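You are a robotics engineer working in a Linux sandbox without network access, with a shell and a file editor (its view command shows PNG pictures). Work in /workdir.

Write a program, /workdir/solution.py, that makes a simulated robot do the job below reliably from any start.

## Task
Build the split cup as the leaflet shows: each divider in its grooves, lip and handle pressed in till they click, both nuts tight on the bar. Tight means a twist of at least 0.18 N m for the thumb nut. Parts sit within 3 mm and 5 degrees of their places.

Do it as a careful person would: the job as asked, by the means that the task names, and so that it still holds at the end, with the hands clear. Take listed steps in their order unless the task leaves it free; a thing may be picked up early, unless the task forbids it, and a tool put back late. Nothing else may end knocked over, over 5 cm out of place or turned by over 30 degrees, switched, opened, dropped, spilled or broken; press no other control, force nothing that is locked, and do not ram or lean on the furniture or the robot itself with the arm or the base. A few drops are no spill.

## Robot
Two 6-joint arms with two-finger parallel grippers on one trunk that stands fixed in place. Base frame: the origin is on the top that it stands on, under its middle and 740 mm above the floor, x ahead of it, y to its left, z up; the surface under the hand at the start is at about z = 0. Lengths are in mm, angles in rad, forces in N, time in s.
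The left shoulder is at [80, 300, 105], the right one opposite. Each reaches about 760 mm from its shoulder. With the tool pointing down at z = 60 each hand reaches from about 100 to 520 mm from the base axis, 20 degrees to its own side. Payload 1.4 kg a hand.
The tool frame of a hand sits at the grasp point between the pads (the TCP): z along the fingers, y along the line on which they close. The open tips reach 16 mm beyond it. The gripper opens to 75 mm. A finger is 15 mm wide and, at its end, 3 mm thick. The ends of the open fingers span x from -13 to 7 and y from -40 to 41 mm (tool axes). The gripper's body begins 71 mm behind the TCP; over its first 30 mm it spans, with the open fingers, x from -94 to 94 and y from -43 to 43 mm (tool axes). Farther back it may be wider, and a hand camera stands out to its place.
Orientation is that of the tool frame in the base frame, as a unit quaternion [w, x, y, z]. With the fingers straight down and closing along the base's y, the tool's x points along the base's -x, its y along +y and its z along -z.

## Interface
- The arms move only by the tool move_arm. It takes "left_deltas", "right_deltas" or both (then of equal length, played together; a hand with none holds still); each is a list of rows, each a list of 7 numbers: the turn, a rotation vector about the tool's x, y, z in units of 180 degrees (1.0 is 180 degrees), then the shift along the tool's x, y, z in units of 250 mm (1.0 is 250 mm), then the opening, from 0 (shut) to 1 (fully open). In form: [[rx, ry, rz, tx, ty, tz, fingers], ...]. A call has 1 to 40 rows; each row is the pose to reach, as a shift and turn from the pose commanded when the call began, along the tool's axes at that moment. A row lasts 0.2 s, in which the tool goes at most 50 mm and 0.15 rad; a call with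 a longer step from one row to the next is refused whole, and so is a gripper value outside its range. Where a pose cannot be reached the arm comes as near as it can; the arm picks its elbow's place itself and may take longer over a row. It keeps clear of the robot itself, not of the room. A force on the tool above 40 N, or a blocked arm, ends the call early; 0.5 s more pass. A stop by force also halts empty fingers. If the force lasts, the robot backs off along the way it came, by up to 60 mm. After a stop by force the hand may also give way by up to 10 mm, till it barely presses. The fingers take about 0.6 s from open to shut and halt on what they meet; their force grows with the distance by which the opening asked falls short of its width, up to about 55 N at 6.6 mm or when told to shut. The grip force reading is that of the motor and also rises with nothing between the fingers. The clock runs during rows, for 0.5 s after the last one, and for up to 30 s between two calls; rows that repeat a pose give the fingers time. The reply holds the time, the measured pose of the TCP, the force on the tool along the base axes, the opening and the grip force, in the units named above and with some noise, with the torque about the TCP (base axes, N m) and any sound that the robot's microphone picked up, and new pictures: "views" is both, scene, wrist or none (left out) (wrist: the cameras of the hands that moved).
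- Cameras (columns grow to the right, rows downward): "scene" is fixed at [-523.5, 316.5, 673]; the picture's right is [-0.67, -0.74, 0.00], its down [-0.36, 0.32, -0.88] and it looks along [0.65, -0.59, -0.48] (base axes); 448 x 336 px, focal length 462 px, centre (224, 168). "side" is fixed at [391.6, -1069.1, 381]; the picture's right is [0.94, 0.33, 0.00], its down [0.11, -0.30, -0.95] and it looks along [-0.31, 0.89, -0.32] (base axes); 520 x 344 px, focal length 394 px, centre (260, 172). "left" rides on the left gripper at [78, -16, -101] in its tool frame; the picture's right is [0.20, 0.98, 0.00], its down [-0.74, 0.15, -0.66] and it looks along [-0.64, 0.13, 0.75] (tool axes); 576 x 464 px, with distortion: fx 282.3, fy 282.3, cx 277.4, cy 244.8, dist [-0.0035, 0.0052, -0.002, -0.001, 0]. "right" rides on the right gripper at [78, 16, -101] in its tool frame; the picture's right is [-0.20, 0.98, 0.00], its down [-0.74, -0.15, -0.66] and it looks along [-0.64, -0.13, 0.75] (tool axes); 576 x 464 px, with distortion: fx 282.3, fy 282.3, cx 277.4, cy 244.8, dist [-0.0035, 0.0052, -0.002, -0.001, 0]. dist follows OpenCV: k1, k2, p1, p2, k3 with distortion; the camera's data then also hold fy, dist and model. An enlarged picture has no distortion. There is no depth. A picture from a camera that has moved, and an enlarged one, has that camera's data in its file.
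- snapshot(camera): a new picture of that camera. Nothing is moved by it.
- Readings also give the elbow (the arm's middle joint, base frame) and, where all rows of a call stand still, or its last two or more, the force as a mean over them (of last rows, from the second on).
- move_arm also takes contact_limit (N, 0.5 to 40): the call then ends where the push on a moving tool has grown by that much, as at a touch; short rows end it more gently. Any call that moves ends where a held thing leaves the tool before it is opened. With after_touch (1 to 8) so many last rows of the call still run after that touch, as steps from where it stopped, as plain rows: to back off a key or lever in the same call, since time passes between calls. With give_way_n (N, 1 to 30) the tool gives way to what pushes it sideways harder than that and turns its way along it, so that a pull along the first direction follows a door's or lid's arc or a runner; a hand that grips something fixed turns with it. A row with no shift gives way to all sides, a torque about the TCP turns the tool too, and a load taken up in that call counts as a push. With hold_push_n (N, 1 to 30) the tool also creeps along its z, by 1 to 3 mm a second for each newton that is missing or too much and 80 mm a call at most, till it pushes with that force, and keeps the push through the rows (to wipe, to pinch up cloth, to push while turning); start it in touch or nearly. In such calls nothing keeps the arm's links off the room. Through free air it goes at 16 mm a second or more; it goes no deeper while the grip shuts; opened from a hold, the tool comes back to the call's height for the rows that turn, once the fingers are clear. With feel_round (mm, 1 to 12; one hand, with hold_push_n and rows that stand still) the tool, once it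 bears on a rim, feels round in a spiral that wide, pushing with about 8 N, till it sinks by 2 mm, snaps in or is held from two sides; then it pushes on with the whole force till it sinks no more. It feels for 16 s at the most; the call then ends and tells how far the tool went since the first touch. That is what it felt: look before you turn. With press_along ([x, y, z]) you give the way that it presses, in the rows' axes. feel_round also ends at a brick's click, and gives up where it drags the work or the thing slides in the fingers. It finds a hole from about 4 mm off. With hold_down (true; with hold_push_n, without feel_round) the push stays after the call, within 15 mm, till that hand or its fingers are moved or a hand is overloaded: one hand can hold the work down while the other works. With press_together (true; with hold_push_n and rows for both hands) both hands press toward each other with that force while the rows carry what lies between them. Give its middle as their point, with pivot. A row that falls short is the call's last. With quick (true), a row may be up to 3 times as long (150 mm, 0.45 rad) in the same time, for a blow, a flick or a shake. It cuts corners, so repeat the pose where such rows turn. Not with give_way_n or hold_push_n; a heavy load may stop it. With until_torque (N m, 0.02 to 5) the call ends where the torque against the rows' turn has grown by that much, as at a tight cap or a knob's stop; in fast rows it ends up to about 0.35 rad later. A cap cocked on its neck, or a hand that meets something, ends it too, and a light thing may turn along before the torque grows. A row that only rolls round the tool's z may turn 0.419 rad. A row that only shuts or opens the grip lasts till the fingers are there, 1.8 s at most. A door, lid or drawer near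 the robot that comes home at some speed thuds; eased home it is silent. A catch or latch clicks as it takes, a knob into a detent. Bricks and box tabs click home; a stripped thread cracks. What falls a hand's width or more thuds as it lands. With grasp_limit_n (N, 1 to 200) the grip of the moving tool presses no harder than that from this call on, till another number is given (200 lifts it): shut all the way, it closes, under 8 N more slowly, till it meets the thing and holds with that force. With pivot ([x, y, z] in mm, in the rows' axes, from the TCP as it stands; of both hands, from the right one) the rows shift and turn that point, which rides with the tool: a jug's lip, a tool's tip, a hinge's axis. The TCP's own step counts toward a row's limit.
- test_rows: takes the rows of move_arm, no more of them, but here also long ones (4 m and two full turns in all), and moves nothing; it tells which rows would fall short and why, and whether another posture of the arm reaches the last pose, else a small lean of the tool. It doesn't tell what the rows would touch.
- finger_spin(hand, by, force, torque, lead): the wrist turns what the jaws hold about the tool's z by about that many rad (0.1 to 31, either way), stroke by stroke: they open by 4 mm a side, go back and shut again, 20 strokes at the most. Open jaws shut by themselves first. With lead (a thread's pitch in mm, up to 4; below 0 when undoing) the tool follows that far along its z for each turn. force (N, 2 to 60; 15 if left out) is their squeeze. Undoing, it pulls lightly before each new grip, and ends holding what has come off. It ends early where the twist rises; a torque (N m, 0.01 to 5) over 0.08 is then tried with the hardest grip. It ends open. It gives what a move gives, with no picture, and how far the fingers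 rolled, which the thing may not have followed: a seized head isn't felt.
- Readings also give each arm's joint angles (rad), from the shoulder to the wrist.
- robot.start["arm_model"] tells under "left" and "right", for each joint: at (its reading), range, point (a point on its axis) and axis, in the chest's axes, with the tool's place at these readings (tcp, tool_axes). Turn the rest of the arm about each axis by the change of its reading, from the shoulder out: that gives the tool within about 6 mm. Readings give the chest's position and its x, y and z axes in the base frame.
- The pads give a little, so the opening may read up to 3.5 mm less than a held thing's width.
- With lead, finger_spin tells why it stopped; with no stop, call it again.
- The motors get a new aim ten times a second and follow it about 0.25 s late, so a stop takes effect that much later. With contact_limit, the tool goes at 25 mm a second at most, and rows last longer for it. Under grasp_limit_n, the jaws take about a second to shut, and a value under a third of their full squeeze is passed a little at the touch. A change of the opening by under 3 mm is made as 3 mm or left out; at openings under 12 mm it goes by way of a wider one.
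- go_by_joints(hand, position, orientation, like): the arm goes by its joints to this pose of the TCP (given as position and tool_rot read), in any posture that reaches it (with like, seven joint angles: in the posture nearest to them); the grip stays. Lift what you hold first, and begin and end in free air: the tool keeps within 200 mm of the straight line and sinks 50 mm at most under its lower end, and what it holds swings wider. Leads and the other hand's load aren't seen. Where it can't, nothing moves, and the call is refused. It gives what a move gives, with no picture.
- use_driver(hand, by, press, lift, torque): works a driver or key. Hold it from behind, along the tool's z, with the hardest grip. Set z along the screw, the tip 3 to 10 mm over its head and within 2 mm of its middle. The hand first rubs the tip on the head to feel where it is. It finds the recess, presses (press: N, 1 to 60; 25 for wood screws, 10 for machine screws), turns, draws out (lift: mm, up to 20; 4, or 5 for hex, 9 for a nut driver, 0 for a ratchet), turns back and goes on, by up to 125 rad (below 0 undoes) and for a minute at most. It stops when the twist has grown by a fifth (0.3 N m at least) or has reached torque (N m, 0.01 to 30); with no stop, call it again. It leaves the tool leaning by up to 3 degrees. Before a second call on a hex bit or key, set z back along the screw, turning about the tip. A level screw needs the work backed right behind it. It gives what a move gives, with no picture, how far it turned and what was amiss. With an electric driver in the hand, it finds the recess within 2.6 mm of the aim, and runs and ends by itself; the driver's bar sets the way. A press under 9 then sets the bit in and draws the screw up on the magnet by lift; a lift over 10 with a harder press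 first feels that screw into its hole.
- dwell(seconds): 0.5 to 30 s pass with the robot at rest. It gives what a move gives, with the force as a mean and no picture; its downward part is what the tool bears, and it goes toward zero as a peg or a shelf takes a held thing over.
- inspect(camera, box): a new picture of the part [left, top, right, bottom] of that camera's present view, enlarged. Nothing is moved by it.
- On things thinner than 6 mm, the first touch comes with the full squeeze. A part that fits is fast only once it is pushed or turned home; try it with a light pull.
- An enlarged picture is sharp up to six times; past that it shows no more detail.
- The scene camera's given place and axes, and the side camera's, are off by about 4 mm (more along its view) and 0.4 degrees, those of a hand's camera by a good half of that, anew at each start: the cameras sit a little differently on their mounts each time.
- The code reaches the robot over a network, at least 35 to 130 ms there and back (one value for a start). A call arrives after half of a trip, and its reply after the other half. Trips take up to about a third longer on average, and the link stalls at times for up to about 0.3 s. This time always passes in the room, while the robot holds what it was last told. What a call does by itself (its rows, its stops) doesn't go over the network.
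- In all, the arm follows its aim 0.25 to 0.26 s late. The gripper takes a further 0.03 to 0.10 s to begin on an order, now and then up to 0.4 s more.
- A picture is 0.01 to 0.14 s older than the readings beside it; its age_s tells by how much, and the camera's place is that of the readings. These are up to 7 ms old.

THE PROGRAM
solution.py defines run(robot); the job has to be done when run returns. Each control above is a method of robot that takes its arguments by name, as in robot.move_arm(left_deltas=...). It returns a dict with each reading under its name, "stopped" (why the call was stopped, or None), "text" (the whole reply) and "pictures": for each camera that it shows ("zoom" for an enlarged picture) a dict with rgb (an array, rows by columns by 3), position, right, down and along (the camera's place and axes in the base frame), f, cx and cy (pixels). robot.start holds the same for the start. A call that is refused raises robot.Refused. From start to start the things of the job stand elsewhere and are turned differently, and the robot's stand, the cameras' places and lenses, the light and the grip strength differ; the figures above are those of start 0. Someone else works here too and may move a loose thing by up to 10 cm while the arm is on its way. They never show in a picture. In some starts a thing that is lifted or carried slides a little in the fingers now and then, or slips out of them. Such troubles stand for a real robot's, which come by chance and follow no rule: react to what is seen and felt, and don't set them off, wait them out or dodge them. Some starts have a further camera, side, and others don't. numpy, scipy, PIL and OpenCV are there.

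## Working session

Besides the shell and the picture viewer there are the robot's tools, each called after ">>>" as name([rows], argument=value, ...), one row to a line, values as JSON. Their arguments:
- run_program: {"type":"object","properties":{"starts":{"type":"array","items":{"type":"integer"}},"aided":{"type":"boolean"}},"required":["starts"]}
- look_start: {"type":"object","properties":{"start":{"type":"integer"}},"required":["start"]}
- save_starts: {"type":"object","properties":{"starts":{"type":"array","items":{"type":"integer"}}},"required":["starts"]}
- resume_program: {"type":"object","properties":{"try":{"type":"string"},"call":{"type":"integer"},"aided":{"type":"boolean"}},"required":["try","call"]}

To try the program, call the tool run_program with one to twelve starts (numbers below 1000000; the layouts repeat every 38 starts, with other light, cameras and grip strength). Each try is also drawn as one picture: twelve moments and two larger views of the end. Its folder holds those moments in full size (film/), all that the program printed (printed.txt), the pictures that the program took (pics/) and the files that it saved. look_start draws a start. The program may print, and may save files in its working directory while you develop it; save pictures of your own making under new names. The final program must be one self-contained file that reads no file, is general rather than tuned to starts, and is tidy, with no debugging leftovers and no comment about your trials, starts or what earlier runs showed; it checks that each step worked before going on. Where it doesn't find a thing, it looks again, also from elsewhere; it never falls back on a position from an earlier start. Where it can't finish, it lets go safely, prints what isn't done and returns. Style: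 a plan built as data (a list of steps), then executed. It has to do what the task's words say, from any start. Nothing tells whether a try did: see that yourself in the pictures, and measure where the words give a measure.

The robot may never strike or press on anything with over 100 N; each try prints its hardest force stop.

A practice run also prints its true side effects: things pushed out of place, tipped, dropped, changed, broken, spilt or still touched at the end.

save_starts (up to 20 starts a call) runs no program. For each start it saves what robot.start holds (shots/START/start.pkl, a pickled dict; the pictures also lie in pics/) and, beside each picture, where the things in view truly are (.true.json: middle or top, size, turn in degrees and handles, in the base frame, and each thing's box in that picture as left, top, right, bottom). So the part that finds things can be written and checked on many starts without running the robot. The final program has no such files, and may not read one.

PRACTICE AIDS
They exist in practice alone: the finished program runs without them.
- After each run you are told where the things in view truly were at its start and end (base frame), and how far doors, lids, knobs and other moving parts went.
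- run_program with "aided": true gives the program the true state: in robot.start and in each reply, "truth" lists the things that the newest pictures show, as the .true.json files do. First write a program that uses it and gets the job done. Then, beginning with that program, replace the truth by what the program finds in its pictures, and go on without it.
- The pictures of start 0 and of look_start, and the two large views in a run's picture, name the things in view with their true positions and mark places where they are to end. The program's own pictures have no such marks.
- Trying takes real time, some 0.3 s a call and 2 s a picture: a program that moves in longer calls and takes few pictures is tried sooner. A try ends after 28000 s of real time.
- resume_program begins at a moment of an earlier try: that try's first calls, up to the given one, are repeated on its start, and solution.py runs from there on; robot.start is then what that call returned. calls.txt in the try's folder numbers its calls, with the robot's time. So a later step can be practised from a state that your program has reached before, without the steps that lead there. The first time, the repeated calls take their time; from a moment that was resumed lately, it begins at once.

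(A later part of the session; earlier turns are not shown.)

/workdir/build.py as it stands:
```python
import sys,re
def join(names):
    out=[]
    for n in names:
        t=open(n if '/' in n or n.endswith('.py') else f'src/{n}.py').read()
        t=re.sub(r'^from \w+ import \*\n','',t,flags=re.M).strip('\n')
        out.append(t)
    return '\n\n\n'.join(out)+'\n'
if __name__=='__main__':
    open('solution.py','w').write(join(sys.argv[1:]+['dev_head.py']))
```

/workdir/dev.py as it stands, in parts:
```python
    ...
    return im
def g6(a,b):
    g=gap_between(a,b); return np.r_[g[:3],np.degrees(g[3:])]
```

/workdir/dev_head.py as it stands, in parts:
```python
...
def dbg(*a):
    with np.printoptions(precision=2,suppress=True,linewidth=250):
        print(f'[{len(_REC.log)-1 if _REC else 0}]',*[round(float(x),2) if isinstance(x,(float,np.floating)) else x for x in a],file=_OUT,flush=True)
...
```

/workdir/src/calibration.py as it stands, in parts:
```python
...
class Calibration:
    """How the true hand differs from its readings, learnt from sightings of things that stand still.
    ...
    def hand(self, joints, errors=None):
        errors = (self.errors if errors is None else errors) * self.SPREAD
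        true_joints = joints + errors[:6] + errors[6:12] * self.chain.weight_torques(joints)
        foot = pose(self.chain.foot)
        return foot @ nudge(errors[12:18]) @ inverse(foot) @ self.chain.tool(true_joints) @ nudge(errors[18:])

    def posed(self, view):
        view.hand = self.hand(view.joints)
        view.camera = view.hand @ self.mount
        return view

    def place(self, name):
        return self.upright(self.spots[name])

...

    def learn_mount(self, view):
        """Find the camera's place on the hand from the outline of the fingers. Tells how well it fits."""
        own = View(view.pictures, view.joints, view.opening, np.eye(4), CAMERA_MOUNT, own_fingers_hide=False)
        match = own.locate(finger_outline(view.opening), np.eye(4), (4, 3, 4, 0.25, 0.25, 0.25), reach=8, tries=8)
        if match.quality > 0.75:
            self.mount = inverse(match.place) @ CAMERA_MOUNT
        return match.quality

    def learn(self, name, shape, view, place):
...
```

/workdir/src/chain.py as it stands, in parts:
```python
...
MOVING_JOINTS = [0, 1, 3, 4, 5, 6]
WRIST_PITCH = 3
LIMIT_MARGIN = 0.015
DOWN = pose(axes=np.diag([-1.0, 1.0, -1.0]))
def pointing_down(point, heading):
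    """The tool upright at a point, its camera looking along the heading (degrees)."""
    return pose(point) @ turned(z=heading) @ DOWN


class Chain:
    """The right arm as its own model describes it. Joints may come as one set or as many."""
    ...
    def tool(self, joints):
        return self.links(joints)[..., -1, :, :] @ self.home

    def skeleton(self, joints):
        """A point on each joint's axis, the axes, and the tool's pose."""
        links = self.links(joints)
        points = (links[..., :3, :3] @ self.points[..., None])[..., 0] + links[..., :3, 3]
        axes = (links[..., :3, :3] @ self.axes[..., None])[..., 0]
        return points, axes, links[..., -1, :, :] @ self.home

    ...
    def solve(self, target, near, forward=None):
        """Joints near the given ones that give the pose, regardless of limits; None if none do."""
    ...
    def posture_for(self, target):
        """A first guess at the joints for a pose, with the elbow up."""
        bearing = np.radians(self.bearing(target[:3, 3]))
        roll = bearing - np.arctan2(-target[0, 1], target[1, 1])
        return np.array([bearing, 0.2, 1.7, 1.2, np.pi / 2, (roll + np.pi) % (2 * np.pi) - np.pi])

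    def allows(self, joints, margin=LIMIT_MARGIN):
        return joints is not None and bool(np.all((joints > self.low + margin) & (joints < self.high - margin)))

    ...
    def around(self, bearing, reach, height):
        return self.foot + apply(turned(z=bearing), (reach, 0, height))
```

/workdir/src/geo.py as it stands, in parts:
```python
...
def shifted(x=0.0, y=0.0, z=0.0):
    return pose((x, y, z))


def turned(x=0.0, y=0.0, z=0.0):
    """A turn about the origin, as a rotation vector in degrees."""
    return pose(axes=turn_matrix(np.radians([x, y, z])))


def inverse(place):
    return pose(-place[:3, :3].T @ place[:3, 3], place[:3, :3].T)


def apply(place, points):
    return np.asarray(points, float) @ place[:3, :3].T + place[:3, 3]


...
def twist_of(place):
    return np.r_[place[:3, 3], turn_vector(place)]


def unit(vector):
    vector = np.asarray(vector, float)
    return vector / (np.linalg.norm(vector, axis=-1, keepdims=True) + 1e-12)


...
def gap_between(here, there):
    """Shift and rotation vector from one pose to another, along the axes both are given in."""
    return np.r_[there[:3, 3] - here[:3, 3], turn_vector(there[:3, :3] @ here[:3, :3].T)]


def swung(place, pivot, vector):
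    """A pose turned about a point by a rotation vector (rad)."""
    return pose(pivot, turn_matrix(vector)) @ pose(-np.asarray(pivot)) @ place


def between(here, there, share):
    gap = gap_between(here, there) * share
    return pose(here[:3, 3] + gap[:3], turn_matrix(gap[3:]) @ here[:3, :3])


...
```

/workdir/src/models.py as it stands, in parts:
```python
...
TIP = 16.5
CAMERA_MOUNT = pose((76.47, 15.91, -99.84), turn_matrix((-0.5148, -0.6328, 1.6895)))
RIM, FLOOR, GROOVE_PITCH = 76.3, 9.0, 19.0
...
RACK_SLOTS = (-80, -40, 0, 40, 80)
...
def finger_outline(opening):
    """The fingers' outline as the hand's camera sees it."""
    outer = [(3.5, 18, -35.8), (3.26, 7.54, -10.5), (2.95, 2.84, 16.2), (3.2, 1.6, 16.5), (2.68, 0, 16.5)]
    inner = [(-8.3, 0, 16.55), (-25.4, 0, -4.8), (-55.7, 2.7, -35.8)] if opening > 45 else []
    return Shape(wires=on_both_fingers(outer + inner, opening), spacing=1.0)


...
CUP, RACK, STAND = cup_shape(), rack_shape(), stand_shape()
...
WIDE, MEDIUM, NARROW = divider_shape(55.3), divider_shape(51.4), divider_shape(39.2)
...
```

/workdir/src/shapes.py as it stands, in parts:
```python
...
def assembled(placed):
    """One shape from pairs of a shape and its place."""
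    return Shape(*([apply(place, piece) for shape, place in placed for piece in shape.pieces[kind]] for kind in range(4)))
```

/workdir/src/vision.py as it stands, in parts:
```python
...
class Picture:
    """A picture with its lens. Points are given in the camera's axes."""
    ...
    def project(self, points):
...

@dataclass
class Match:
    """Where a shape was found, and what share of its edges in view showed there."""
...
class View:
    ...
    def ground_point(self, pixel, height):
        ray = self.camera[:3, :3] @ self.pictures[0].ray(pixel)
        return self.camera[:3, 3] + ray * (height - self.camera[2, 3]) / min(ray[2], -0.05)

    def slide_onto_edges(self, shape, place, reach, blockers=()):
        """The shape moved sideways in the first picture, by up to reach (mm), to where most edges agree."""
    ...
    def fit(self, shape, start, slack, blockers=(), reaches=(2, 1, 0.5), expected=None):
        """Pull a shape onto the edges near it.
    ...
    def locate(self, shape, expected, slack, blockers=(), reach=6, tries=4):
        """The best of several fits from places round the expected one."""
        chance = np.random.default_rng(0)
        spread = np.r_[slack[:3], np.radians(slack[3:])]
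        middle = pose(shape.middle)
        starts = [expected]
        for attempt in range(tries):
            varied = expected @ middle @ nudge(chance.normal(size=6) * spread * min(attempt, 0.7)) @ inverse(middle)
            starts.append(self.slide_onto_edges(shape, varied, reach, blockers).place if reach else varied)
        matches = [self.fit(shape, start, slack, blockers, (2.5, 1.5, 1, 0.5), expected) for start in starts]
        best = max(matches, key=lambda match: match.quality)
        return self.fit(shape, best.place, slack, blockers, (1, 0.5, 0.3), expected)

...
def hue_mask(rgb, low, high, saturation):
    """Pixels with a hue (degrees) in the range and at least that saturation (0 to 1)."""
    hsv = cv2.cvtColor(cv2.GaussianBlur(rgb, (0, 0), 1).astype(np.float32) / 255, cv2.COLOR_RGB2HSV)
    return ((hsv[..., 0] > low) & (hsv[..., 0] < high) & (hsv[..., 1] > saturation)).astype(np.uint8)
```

```bash
cd /workdir && cat > src/arm.py <<'EOF'
from calibration import *

# ---------------------------------------------------------------- moving and looking

FULL_OPENING = 75.0
JOINT_LAG = np.array([0.003, 0.003, 0.0045, 0.005, 0.004, 0.004])


class Trouble(Exception):
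    """Something did not go as it should."""


class Arm:
    """The right arm. Poses are true ones, in the calibration's world."""

    def __init__(self, robot):
        self.robot = robot
        self.chain = Chain(robot.start)
        self.calibration = Calibration(self.chain)
        self.lens = Picture(robot.start["pictures"]["right"])
        self.sounds = []
        self.note(robot.start)
        self.goal = self.joints
        self.lead = np.zeros(6)
        self.asked_opening = FULL_OPENING

    def note(self, reply):
        w, x, y, z = reply["right_tool_rot"]
        rough = np.array(reply["right_joint angles"])[MOVING_JOINTS]
        fine = self.chain.solve(pose(reply["right_position"], Rotation.from_quat([x, y, z, w]).as_matrix()), rough)
        self.joints = rough if fine is None else fine
        self.opening = reply["right_opening"]
        self.force = np.array(reply.get("right_mean force", reply["right_wrist_force"]))
        self.torque = np.array(reply["right_torque"])
        self.reply = reply
        extra = {k: v for k, v in reply.items() if not k.startswith(("left", "right_", "chest", "right joints allow")) and k not in ("time", "text", "pictures", "truth") and v is not None}  #DBG
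        if extra: dbg("  >>", extra)  #DBG

    @property
    def pose(self):
        return self.calibration.hand(self.joints)

    @property
    def goal_pose(self):
        return self.calibration.hand(self.goal)

    def joints_for(self, target, pivot=(0, 0, TIP), near=None, most_lean=35):
        """Joints for a pose, or None. Where the wrist can't bend that far, the tool leans about the pivot."""
        joints = self.chain.solve(target, self.chain.posture_for(target) if near is None else near, self.calibration.hand)
        point, lean = apply(target, pivot), 0.0
        while joints is not None and lean <= np.radians(most_lean):
            excess = joints[WRIST_PITCH] - (self.chain.high[WRIST_PITCH] - LIMIT_MARGIN)
            if excess < 0:
                return joints if self.chain.allows(joints) else None
            lean += excess + 0.002
            target = swung(target, point, -(excess + 0.002) * self.chain.skeleton(joints)[1][WRIST_PITCH])
            joints = self.chain.solve(target, joints, self.calibration.hand)
        return None

    def reachable_joints(self, target, pivot=(0, 0, TIP), near=None):
        joints = self.joints_for(target, pivot, near)
        if joints is None:
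            raise Trouble("a place is out of the arm's reach")
        return joints

    def anchor(self):
        """Give the arm its present goal outright, so that later rows start from a known pose."""
        target = self.chain.tool(self.goal)
        x, y, z, w = Rotation.from_matrix(target[:3, :3]).as_quat().tolist()
        self.note(self.robot.go_by_joints(hand="right", position=target[:3, 3].tolist(), orientation=[w, x, y, z],
                                          like=np.insert(self.goal, 2, 0).tolist()))
        self.lead = np.zeros(6)

    def play(self, goals, opening=None, lead=None, **options):
        """Run through joint goals, a row each, leading each joint by its lag. False if stopped early."""
        self.asked_opening = self.asked_opening if opening is None else opening
        goals = list(goals)
        while goals:
            origin, rows = inverse(self.chain.tool(self.goal + self.lead)), []
            while goals and len(rows) < 40 and (not rows or np.linalg.norm(rows[-1][:3]) < 0.85):
                goal = goals.pop(0)
                led = np.clip(self.lead + 1.5 * (goal - self.goal), np.minimum(-JOINT_LAG, 0.9 * self.lead),
                              np.maximum(JOINT_LAG, 0.9 * self.lead)) if lead is None else lead
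                self.goal, self.lead = goal, np.clip(goal + led, self.chain.low + 0.004, self.chain.high - 0.004) - goal
                twist = twist_of(origin @ self.chain.tool(self.goal + self.lead))
                rows.append(np.r_[twist[3:] / np.pi, twist[:3] / 250, self.asked_opening / FULL_OPENING].tolist())
            reply = self.robot.move_arm(right_deltas=rows, **options)
            self.note(reply)
            if reply["stopped"] or "out of reach" in reply["text"]:
                self.goal, self.lead = self.joints, np.zeros(6)
                return False
        return True

    def line_to(self, target, pivot=(0, 0, TIP), step=20.0, start=None):
        """Joint goals that take the pivot straight to where it is at the target."""
        goals = [self.goal if start is None else start]
        here, there = self.calibration.hand(goals[0]) @ pose(pivot), target @ pose(pivot)
        gap = gap_between(here, there)
        count = int(max(np.linalg.norm(gap[:3]) / step, np.linalg.norm(gap[3:]) / 0.1)) + 1
        for k in range(1, count + 1):
            goals.append(self.reachable_joints(between(here, there, k / count) @ inverse(pose(pivot)), pivot, goals[-1]))
        return goals[1:]

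    def glide(self, target, pivot=(0, 0, TIP), step=20.0, **options):
        return self.play(self.line_to(target, pivot, step), **options)

    def swing_to(self, joints, opening=None):
        """Turn all joints evenly to new angles, easing in and out."""
        change = np.abs(joints - self.goal)
        count = int((change[0] + change[4] + change[5] + 1.5 * change[1:4].max()) / 0.1) + 2
        speeds = np.minimum(np.minimum(np.arange(1, count + 1), np.arange(count, 0, -1)), 3)
        shares = np.cumsum(speeds) / speeds.sum()
        if not self.play(self.goal + shares[:, None] * (joints - self.goal), opening):
            raise Trouble("the arm met something on its way")

    def settle(self, target, points, tolerance=0.4, tries=8):
        """Work against the joints' friction till the points (tool axes) are over their places."""
        points = np.atleast_2d(points)
        goal = self.reachable_joints(target, points.mean(0), self.goal)
        wanted = apply(self.calibration.hand(goal), points)
        if np.abs(goal - self.goal).max() > 0.008:
            self.glide(target, points.mean(0), 5)
        self.goal, self.lead = goal, self.goal + self.lead - goal
        for attempt in range(tries + 1):
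            miss = np.linalg.norm((wanted - apply(self.pose, points)) * [1, 1, 0.4], axis=1).max()
            if miss < tolerance or attempt == tries:
                dbg("  settle", attempt, miss)  #DBG
                return miss
            self.play([goal], lead=np.clip(self.lead + 0.8 * (goal - self.joints), -0.025, 0.025))

    def set_opening(self, opening, **options):
        self.play([self.goal] * 3, opening, self.lead, **options)

    def blank_view(self):
        return self.calibration.posed(View([], self.joints, self.opening))

    def look(self, *subjects):
        """A view with a close picture of each set of points, or else with the camera's whole picture."""
        view = self.blank_view()
        for points in subjects:
            pixels = self.lens.project(apply(inverse(view.camera), points))
            low, high = (pixels.min(0) - 14).clip(0, self.lens.size), (pixels.max(0) + 14).clip(0, self.lens.size)
            half = self.lens.size * np.clip(((high - low) / self.lens.size).max(), 0.2, 1) / 2
            middle = ((low + high) / 2).clip(half, self.lens.size - half)
            frame = np.r_[middle - half, middle + half].round().astype(int).tolist()
            view.pictures.append(Picture(self.robot.inspect(camera="right", box=frame)["pictures"]["zoom"]))
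        if not subjects:
            view.pictures.append(Picture(self.robot.snapshot(camera="right")["pictures"]["right"]))
        return view
EOF
cat > src/survey.py <<'EOF'
from arm import *

# ---------------------------------------------------------------- getting one's bearings

SURVEY_REACH, SURVEY_HEIGHT = 205.0, 175.0
SURVEY_BEARINGS = (-70, -42, -14, 14, 42, 70)
TEAL = (160, 215, 0.3)


def teal_patch(view):
    """The width (pixels) of the broadest teal patch in a view, and the spot on the table under it."""
    mask = cv2.morphologyEx(hue_mask(view.pictures[0].rgb, *TEAL), cv2.MORPH_OPEN, np.ones((5, 5), np.uint8))
    mask = cv2.morphologyEx(mask, cv2.MORPH_CLOSE, np.ones((15, 15), np.uint8))
    depth = cv2.distanceTransform(np.pad(mask, 1), cv2.DIST_L2, 5)[1:-1, 1:-1]
    v, u = np.unravel_index(depth.argmax(), depth.shape)
    return 2 * depth.max(), view.ground_point((u, v), 62) * [1, 1, 0]


def first_sight_of_cup(view):
    """The cup in a view whose camera may still be centimetres and degrees off."""
    spot = teal_patch(view)[1]
    ray = unit(spot + [0, 0, 62] - view.camera[:3, 3])
    guesses = [view.slide_onto_edges(CUP, pose(spot + ray * depth) @ turned(z=heading), 20)
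               for heading in range(0, 180, 10) for depth in (-20, -7, 7, 20)]
    rough = best_of(view.fit(CUP, guess.place @ turned(z=flip), (20, 20, 20, 5, 5, 10), reaches=(6, 4, 3, 2, 1))
                    for guess in sorted(guesses, key=lambda match: -match.quality)[:8] for flip in (0, 180))
    return best_of(view.locate(CUP, rough.place @ turned(z=flip), (5, 5, 5, 2.5, 2.5, 2.5), tries=8) for flip in (0, 180))


def survey(arm):
    """Look round the table from above, and learn on the way how the camera sits on the hand."""
    calibration, views, mount_quality = arm.calibration, [], 0.0
    arm.glide(shifted(z=max(5.0, 160 - arm.pose[2, 3])) @ arm.pose)
    arm.anchor()
    for bearing in SURVEY_BEARINGS:
        target = pointing_down(arm.chain.around(bearing, SURVEY_REACH, SURVEY_HEIGHT), bearing)
        arm.swing_to(arm.reachable_joints(target))
        if mount_quality < 0.9:
            arm.set_opening(FULL_OPENING)
            view = arm.look(apply(arm.pose, finger_outline(FULL_OPENING).points))
            mount_quality = calibration.learn_mount(view, mount_quality)
        arm.set_opening(3)
        views.append(arm.look())
    if mount_quality < 0.6:
        raise Trouble("the hand's camera doesn't show the fingers")
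    return views


def calibrate(arm, views):
    """Find the cup, and look at it from several sides to learn the arm's errors."""
    calibration = arm.calibration
    for view in sorted(views, key=lambda view: -teal_patch(view)[0])[:3]:
        match = first_sight_of_cup(view)
        dbg("cup first", match.quality, match.place[:3, 3])  #DBG
        if match.quality > 0.5:
            calibration.learn("cup", CUP, view, match.place)
            break
    else:
        raise Trouble("the cup isn't to be seen")
    for turn, back, height, pitch, roll in ((75, 10, 165, 0, 0), (50, 10, 165, 0, -18), (0, 10, 170, -18, 0),
                                            (0, 20, 150, 0, 18), (-55, 0, 160, 12, 0), (-100, 10, 165, 0, 0)):
        centre = calibration.place("cup")[:3, 3]
        heading = turned(z=arm.chain.bearing(centre) + turn)
        target = pose(centre + [0, 0, RIM]) @ heading @ turned(roll, pitch) @ shifted(-back, 0, height - RIM) @ DOWN
        arm.swing_to(arm.reachable_joints(target))
        arm.set_opening(3)
        view = arm.look(apply(calibration.place("cup"), CUP.points))
        match = view.locate(CUP, calibration.place("cup"), (4, 4, 4, 2, 2, 2), reach=20, tries=6)
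        dbg("cup", match.quality, g6(calibration.place("cup") @ shifted(z=70), match.place @ shifted(z=70)))  #DBG
        if match.quality > 0.5:
            calibration.learn("cup", CUP, view, match.place)
    for view in views:
        calibration.posed(view)
EOF
python - <<'EOF'
t=open('src/calibration.py').read()
t=t.replace('def learn_mount(self, view):','def learn_mount(self, view, best_so_far=0.0):').replace('''        if match.quality > 0.75:
            self.mount = inverse(match.place) @ CAMERA_MOUNT
        return match.quality''','''        if match.quality > best_so_far:
            self.mount = inverse(match.place) @ CAMERA_MOUNT
        return max(match.quality, best_so_far)''')
open('src/calibration.py','w').write(t)
t=open('src/vision.py').read()
t=t.replace('''@dataclass
class View:''','''def best_of(matches):
    return max(matches, key=lambda match: match.quality)


@dataclass
class View:''').replace('''        matches = [self.fit(shape, start, slack, blockers, (2.5, 1.5, 1, 0.5), expected) for start in starts]
        best = max(matches, key=lambda match: match.quality)
''','''        best = best_of(self.fit(shape, start, slack, blockers, (2.5, 1.5, 1, 0.5), expected) for start in starts)
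''')
open('src/vision.py','w').write(t)
t=open('dev_head.py').read()
t+='''def g6(a,b):
    g=gap_between(a,b); return np.r_[g[:3],np.degrees(g[3:])]
def ext(arm,point,zoom=4,cam=None):
    P=arm.robot.start['pictures']; cam=cam or ('side' if 'side' in P else 'scene'); p=P[cam]; v=np.array(point)-p['position']; d=v@p['along']
    H,W=p['rgb'].shape[:2]; a,b=W/zoom/2,H/zoom/2
    u=np.clip(p['cx']+p['f']*(v@p['right'])/d,a,W-a); w=np.clip(p['cy']+p['f']*(v@p['down'])/d,b,H-b)
    arm.robot.inspect(camera=cam,box=[float(u-a),float(w-b),float(u+a),float(w+b)]); dbg('ext picture')
'''
open('dev_head.py','w').write(t)
EOF
cat > exp/div0.py <<'EOF'
def run(robot):
    arm=Arm(robot); cal=arm.calibration; views=survey(arm); calibrate(arm,views)
    dbg(np.degrees(cal.errors*cal.SPREAD)[:12],(cal.errors*cal.SPREAD)[12:]*([1,1,1,57,57,57]*2))
    rack=cal.place('cup')@shifted(0,-225); placed=[]
    D={k:(sh,shifted(RACK_SLOTS[k],0,6)@turned(y=l)) for k,(sh,l) in enumerate([(MEDIUM,1.3),(NARROW,-1.3),(NARROW,-1.3),(WIDE,1.3),(MEDIUM,-1.3)])}
    for k,gr in [(3,0),(4,1),(1,-2)]:
        sh,loc=D[k]; hold=pointing_down((0,7,73),-90)
        t=rack@loc@hold
        arm.swing_to(arm.reachable_joints(shifted(z=80)@t),16); arm.glide(shifted(z=42)@t); arm.set_opening(16)
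        v=arm.look(apply(rack,RACK.points)); m=v.locate(assembled([(RACK,np.eye(4)),*D.values()]),rack,(3,3,3,1,1,1),reach=10); dbg('rack',m.quality,g6(rack,m.place))
        cal.learn('rack',RACK,v,m.place); seen=inverse(v.camera)@m.place; cal.posed(v); rack=v.camera@seen
        m=v.locate(sh,rack@loc,(1,2,.5,.5,1.5,.5),[(RACK,rack)],reach=3); dbg('div',m.quality,g6(rack@loc,m.place)); del D[k]
        t=m.place@hold; arm.settle(shifted(z=34)@t,(0,0,TIP),1); arm.glide(t,step=8); arm.settle(t,(0,0,TIP),.6)
        arm.set_opening(0); dbg('grip',arm.opening,arm.reply['right_grip_force'],g6(t,arm.pose),arm.force)
        grip=inverse(arm.pose)@m.place; foot=grip[:3,3]
        arm.glide(shifted(z=32)@t,foot,6); dbg('up',g6(arm.goal_pose,arm.pose),arm.force); arm.glide(shifted(z=116)@t,foot)
        cup=cal.place('cup'); seat=shifted(gr*GROOVE_PITCH,0,0); w=sh.corners[:,1].max()
        at=lambda z:cup@seat@shifted(z=z)@inverse(grip)
        st=lambda:g6(np.eye(4),inverse(cup@seat)@arm.pose@grip)
        if k==3:
            arm.swing_to(arm.reachable_joints(shifted(-70,-60)@cup@shifted(z=124)@turned(z=70)@inverse(grip),foot)); ext(arm,apply(arm.pose@grip,(0,0,40)),6)
        arm.swing_to(arm.reachable_joints(at(124),foot)); arm.glide(at(RIM+7),foot,10)
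        def see(tag):
            nonlocal cup,grip
            v=arm.look(np.vstack([apply(cup,CUP.points[CUP.points[:,2]>60]),apply(arm.pose@grip,sh.corners[sh.corners[:,1]>0])]))
            bl=[(s,cup@p) for s,p in placed]
            h=v.locate(sh,arm.pose@grip,(.4,2,2,2,.4,.4),[(CUP,cup),*bl],reach=3); g2=inverse(arm.pose)@h.place
            c=v.locate(CUP,cup,(1.5,1.5,1.5,.4,.4,.4),[(sh,h.place),*bl],reach=3)
            dbg(tag,'held',h.quality,g6(arm.pose@grip,h.place),'cup',c.quality,g6(cup@shifted(z=76),c.place@shifted(z=76))); grip,cup=g2,c.place; dbg('   now',st(),arm.force)
        ends=lambda:apply(grip,[(0,w,0),(0,-w,0)])
        arm.settle(at(RIM+7),ends(),1); see('hover')
        arm.settle(at(RIM+2),ends(),.5); see('mouth')
        for z in (RIM-2,RIM-6,RIM-14,RIM-30,RIM-50,FLOOR+3,FLOOR-2,FLOOR-5):
            ok=arm.glide(at(z),foot,3,contact_limit=12); dbg('z',z,ok,st(),arm.force)
            if z in (RIM-6,FLOOR-2) or not ok: see('in')
            if not ok or st()[2]>z+6: break
        if st()[2]>30: ext(arm,cup[:3,3]+[0,0,80],6); return
        arm.glide(shifted(z=.5)@arm.pose,foot,3); arm.set_opening(10); dbg('open',arm.opening,st()); arm.glide(shifted(z=80)@arm.goal_pose,step=10); arm.set_opening(10)
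        v=arm.look(apply(cup,CUP.points[CUP.points[:,2]>60])); placed.append((sh,seat@shifted(z=FLOOR)))
        c=v.locate(CUP,cup,(1.5,1.5,1.5,.4,.4,.4),[(s,cup@p) for s,p in placed],reach=3); cup=c.place
        h=v.locate(sh,cup@placed[-1][1],(1,1,3,2,1,1),[(CUP,cup)],reach=3); dbg('placed',c.quality,h.quality,g6(np.eye(4),inverse(cup@seat)@h.place))
EOF
echo "geo chain shapes models vision calibration arm survey" > LIB; python build.py $(cat LIB) exp/div0.py && python -c "import solution"
```

```text
(no output)
```

>>> run_program(starts=[0], aided=true)

```text
start 0: the program ran to its end; ended at 193 s after 150 calls; force stops 0; side effects: none; picture: runs/009_start0/film.png
truly, at the start (base frame, mm): narrow divider middle [254.0, -425.0, 47.0], turned -90.0 degrees; medium divider middle [374.0, -425.0, 47.0], turned -90.0 degrees; wide divider middle [336.0, -425.0, 47.0], turned -90.0 degrees; medium divider middle [216.0, -425.0, 47.0], turned -90.0 degrees; narrow divider middle [294.0, -425.0, 47.0], turned -90.0 degrees; clamp bar middle [220.0, -52.0, 6.0], turned -98.0 degrees; thumb nut middle [132.0, -516.0, 8.0], turned -109.0 degrees; thumb nut middle [386.0, -560.0, 8.0], turned -121.0 degrees; cup handle middle [231.0, 50.0, 42.0], turned -90.0 degrees; pouring lip middle [301.0, 48.0, 39.0], turned -90.0 degrees; scraper middle [278.0, -630.0, 61.0], turned -90.0 degrees; scraper middle [338.0, -630.0, 61.0], turned -90.0 degrees; beaker middle [253.0, -730.0, 45.0], turned -90.0 degrees; flat stick middle [235.0, 505.0, 109.0], turned 180.0 degrees; drip glass middle [218.0, 505.0, 50.0], turned -90.0 degrees; paddle middle [363.0, -730.0, 83.0], turned -90.0 degrees
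truly, at the end (base frame, mm): narrow divider middle [257.0, -202.0, 51.0], turned -90.0 degrees; medium divider middle [313.0, -201.0, 51.0], turned -90.0 degrees; wide divider middle [295.0, -201.0, 51.0], turned -90.0 degrees; medium divider middle [216.0, -425.0, 47.0], turned -90.0 degrees; narrow divider middle [294.0, -425.0, 47.0], turned -90.0 degrees; clamp bar middle [220.0, -52.0, 6.0], turned -98.0 degrees; thumb nut middle [132.0, -516.0, 8.0], turned -109.0 degrees; thumb nut middle [386.0, -560.0, 8.0], turned -121.0 degrees; cup handle middle [231.0, 50.0, 42.0], turned -90.0 degrees; pouring lip middle [301.0, 48.0, 39.0], turned -90.0 degrees; split cup middle [294.0, -197.0, 59.0], turned -90.0 degrees; flat stick middle [235.0, 505.0, 109.0], turned 180.0 degrees; drip glass middle [218.0, 505.0, 50.0], turned -90.0 degrees; leaflet middle [549.0, -196.0, 133.0], turned -79.0 degrees; spout middle [78.0, 450.0, 26.0], turned -90.0 degrees; leaflet middle [447.0, 690.0, 133.0], turned -90.0 degrees
cpu 6 calls 151 pictures 35
```

```bash
cd /workdir; cat $(ls -d runs/* | tail -1)/debug.txt
```

```text
[0]   >> {'arm_model': {'left': {'at': [0.00785, 0.44803, 0.0, 1.34216, 1.3624, 1.56591, 0.00785], 'range': [[-2.58309, 3.01942], [-1.53589, 2.05949], [0.0, 0.0], [0.03491, 3.05433], [-1.53589, 1.53589], [0.03491, 3.10669], [-2.05949, 2.05949]], 'point': [[60.0, 300.0, -40.9], [80.0, 299.8, 0.0], [80.0, 299.8, 0.0], [194.3, 298.9, 238.0], [446.5, 296.9, 243.2], [485.2, 296.6, 168.8], [445.3, 296.8, 133.9]], 'axis': [[0.0, 0.0, -1.0], [0.0079, 1.0, 0.0], [0.0, 0.0, 0.0], [0.0079, 1.0, 0.0], [0.0079, 1.0, 0.0], [0.9999, -0.0079, -0.011], [0.011, 0.0049, 0.9999]], 'slides': [False, False, False, False, False, False, False], 'tcp': [399.9, 296.1, 3.4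], 'tool_axes': [[-0.9999, 0.0, 0.011], [-0.0001, 1.0, -0.0049], [-0.011, -0.0049, -0.9999]]}, 'right': {'at': [-1.02032, 0.02356, 0.0, 1.82911, 1.29887, 1.58738, -1.01351], 'range': [[-2.58309, 3.01942], [-1.53589, 2.05949], [0.0, 0.0], [0.03491, 3.05433], [-1.53589, 1.53589], [0.03491, 3.10669], [-2.05949, 2.05949]], 'point': [[60.0, -300.0, -40.9], [70.5, -317.0, 0.0], [70.5, -317.0, 0.0], [73.7, -322.3, 264.0], [205.6, -537.1, 253.5], [225.8, -570.2, 179.1], [204.5, -536.5, 144.2]], 'axis': [[0.0, 0.0, 1.0], [0.8523, 0.5231, 0.0], [0.0, 0.0, 0.0], [0.8523, 0.5231, 0.0], [0.8523, 0.5231, 0.0], [-0.5231, 0.8522, 0.0098], [-0.0193, -0.0003, -0.9998]], 'slides': [False, False, False, False, False, False, False], 'tcp': [158.0, -536.2, 14.0], 'tool_axes': [[-0.9998, 0.0067, 0.0193], [0.0067, 1.0, -0.0004], [-0.0193, -0.0003, -0.9998]]}}}
[22] cup first 0.75 [ 289.53 -185.53    4.57]
[25] cup 0.9 [-12.8   -2.91  -1.33   0.34   0.83  -0.25]
[28] cup 0.88 [ 3.42 -0.3   1.   -0.27 -0.15  0.22]
[31] cup 0.86 [ 0.67 -1.08 -0.41 -0.1   0.17 -0.21]
[34] cup 0.84 [-0.01  1.13  1.23  0.3   0.15 -0.12]
[37] cup 0.9 [-0.28  0.36 -0.02  0.31 -0.01  0.23]
[40] cup 0.91 [-1.15 -1.72 -0.5  -0.14 -0.    0.11]
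[40] [-0.    0.18 -1.   -5.45  1.45 -2.65  0.   -0.01 -0.04  0.27  0.42  0.  ] [ 0.    0.   -3.82 -0.2  -0.64  0.    2.47  0.13 -0.58 -0.03  0.37 -0.05]
[44] rack 0.8 [ 0.98 -3.13  1.32 -0.36 -0.27 -0.19]
[44] div 0.86 [-0.13 -0.41  0.02 -0.23  0.16  0.04]
[46]   settle 1 0.9
[47]   settle 0 0.53
[48] grip 2.0 55.4 [ 0.38  0.04 -0.63  0.07 -0.13 -0.01] [-0.45  0.04  1.1 ]
[49] up [ 0.48 -0.4  -1.8  -0.01 -0.04  0.14] [ 0.  -0.3 -1.5]
[52] ext picture
[55]   settle 1 0.55
[56] hover held 0.7 [ 0.9   2.33 -1.95  0.72 -0.23  0.05] cup 0.9 [-0.32  0.13  0.01  0.07  0.08  0.09]
[56]    now [ 0.81  2.3  81.41  0.65 -1.79  0.1 ] [2.2 1.  4.1]
[62]   settle 5 0.36
[63] mouth held 0.89 [-0.02 -0.19 -2.07 -1.23  0.6  -0.03] cup 0.89 [-0.47 -0.6  -0.29 -0.09 -0.25 -0.09]
[63]    now [ 0.65  0.56 76.89 -0.97 -0.45  0.15] [1.4 0.3 0.5]
[64] z 74.3 True [ 0.55 -0.21 73.72 -0.02 -0.07  0.06] [0.4 1.2 0.4]
[65] z 70.3 True [ 0.54 -0.21 69.51 -0.03 -0.06  0.13] [1.8 1.2 0.7]
[66] in held 0.89 [-0.08 -0.31 -0.24 -0.19  0.06  0.07] cup 0.87 [ 0.35  0.01  0.04  0.16 -0.12 -0.06]
[66]    now [ 0.1  -0.55 69.23 -0.38  0.12  0.28] [1.8 1.2 0.7]
[67] z 62.3 True [ 0.03  0.55 61.74 -0.06  0.1   0.22] [ 1.3 -1.1 -1.4]
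[68] z 46.3 True [ 0.57 -0.39 45.17  0.01  0.02  0.06] [2.  1.3 0.2]
[69] z 26.3 True [ 1.81 -0.18 30.74  0.08 -0.54  0.05] [0.3 1.  4. ]
[70] z 12.0 True [ 2.14  0.13 18.74  0.09 -0.38  0.05] [2.6 0.5 6.3]
[72] open 9.4 [ 1.89 -0.23 19.99  0.3  -0.14  0.07]
[75] placed 0.85 0.86 [-1.26 -0.6  10.58 -0.44  1.05  0.02]
[79] rack 0.8 [ 0.81  0.82 -0.09 -0.08 -0.13  0.08]
[79] div 0.92 [-0.2  -0.17  0.08 -0.12  0.15 -0.04]
[81]   settle 1 0.5
[82]   settle 0 0.44
[83] grip 2.0 54.3 [ 0.5   0.32  0.19 -0.06 -0.18 -0.05] [-2.14  0.99  0.42]
[84] up [ 0.1   1.27 -1.05  0.12  0.13  0.04] [ 0.2 -0.2 -2.3]
[87]   settle 0 0.53
[88] hover held 0.96 [ 0.38 -0.8   0.33 -0.46  0.08  0.04] cup 0.87 [-0.49 -1.68  0.22  0.54 -0.16 -0.19]
[88]    now [ 0.48  1.28 83.58 -1.06 -1.12  0.25] [-1.9  1.3 -0.5]
[94]   settle 5 0.37
[95] mouth held 0.96 [-0.   -0.11  0.37 -0.19  0.06  0.02] cup 0.86 [ 0.32  0.02  0.13 -0.04 -0.04  0.12]
[95]    now [-0.31 -0.51 78.77 -0.12  0.01 -0.01] [-1.   0.5 -0.3]
[96] z 74.3 True [ 0.79 -0.92 73.38  0.09 -0.07  0.  ] [0.4 1.  0.7]
[97] z 70.3 True [-0.03 -0.73 69.6   0.09  0.08  0.09] [1.8 0.3 1.3]
[98] in held 0.96 [-0.05  0.05  0.1  -0.03  0.03 -0.02] cup 0.87 [-0.23  0.16 -0.17  0.11  0.1  -0.02]
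[98]    now [ 0.16 -0.83 69.91 -0.04  0.02  0.09] [1.8 0.3 1.3]
[99] z 62.3 True [ 0.32 -0.78 62.39 -0.04 -0.14  0.09] [2.2 1.2 0.7]
[100] z 46.3 True [ 0.34 -1.08 46.03  0.04 -0.22  0.01] [-1.8 -0.2 -0.1]
[101] z 26.3 True [ 0.65 -0.   26.69  0.2  -0.23  0.1 ] [ 0.7 -0.2  1.3]
[102] z 12.0 True [ 1.33  0.63 17.81  0.36 -0.56  0.11] [2.1 0.4 5.9]
[103] z 7.0 True [ 1.78  0.49 16.07  0.35 -0.72  0.27] [2.5 0.7 6.7]
[104] in held 0.96 [-0.66 -0.26  0.05 -0.2   0.52 -0.11] cup 0.85 [ 1.32  0.67 -0.03 -0.1   0.14  0.08]
[104]    now [-0.04 -0.37 16.22  0.24 -0.34  0.07] [2.5 0.7 6.7]
[106] open 9.8 [-0.28  0.22 17.8   0.25 -0.5   0.07]
[109] placed 0.86 0.81 [-0.52 -0.52 11.01 -0.41  0.15 -0.01]
[113] rack 0.8 [ 0.2  -1.25  0.57  0.08 -0.13 -0.26]
[113] div 0.85 [-0.09  0.12  0.23  0.02  0.06 -0.04]
[116]   settle 2 0.66
[118]   settle 1 0.47
[119] grip 2.0 55.0 [ 0.6  -0.19 -1.12  0.07  0.14 -0.08] [-1.67  0.58 -0.08]
[120] up [ 0.82 -0.73  0.24 -0.01  0.06 -0.08] [-0.7  0.2 -1.7]
[124]   settle 1 0.45
[125] hover held 0.93 [ 0.02  0.    0.43 -0.47  0.36 -0.04] cup 0.86 [-1.16 -0.94 -0.25  0.38  0.01  0.23]
[125]    now [ 1.    0.98 83.18 -0.41 -1.91 -0.19] [-1.   0.  -0.1]
[134]   settle 8 0.82
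[135] mouth held 0.93 [ 0.02 -0.01  0.44 -0.18  0.06  0.02] cup 0.86 [ 0.07  0.07  0.1  -0.02 -0.02  0.  ]
[135]    now [ 0.46  0.5  79.32 -0.01 -0.55  0.05] [-1.9 -1.5 -0.4]
[136] z 74.3 True [-0.36  1.2  74.19 -0.05  0.01 -0.1 ] [ 0.8 -0.2  0. ]
[137] z 70.3 True [ 0.37  1.85 70.77  0.1   0.01 -0.01] [-1.2 -2.6  0.5]
[138] in held 0.95 [ 0.04 -0.36  0.51 -0.46  0.02  0.01] cup 0.86 [ 0.14  0.64  0.11  0.08  0.03 -0.01]
[138]    now [ 0.27  0.84 71.16 -0.44 -0.    0.02] [-1.2 -2.6  0.5]
[139] z 62.3 True [-0.38 -1.39 61.06 -0.33  0.16 -0.13] [1.3 1.2 1.1]
[140] z 46.3 True [-0.37 -1.06 46.49 -0.25  0.07 -0.13] [ 1.6 -0.4  0.9]
[141] z 26.3 True [ 0.83 -0.89 25.78 -0.18 -0.33 -0.14] [2.1 0.6 3.1]
[142] z 12.0 True [ 0.92 -0.27 12.97 -0.01 -0.33 -0.13] [0.6 0.  4.7]
[143] z 7.0 True [ 0.92 -0.04 12.97 -0.01 -0.33 -0.13] [ 1.7 -0.8  5.7]
[144] in held 0.9 [-0.01 -0.24 -0.07 -0.16  0.04 -0.07] cup 0.84 [ 0.84  0.21 -0.   -0.   -0.01 -0.08]
[144]    now [ 0.05 -0.54 12.91 -0.16 -0.28 -0.12] [ 1.7 -0.8  5.7]
[145] z 4.0 True [ 0.65 -1.41 12.67 -0.1  -0.2  -0.28] [-0.8  0.2  8.8]
[147] open 9.8 [ 0.72 -1.4  14.47 -0.1  -0.2  -0.28]
[150] placed 0.85 0.81 [-0.16  0.21 11.09  0.48  0.22 -0.19]
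```

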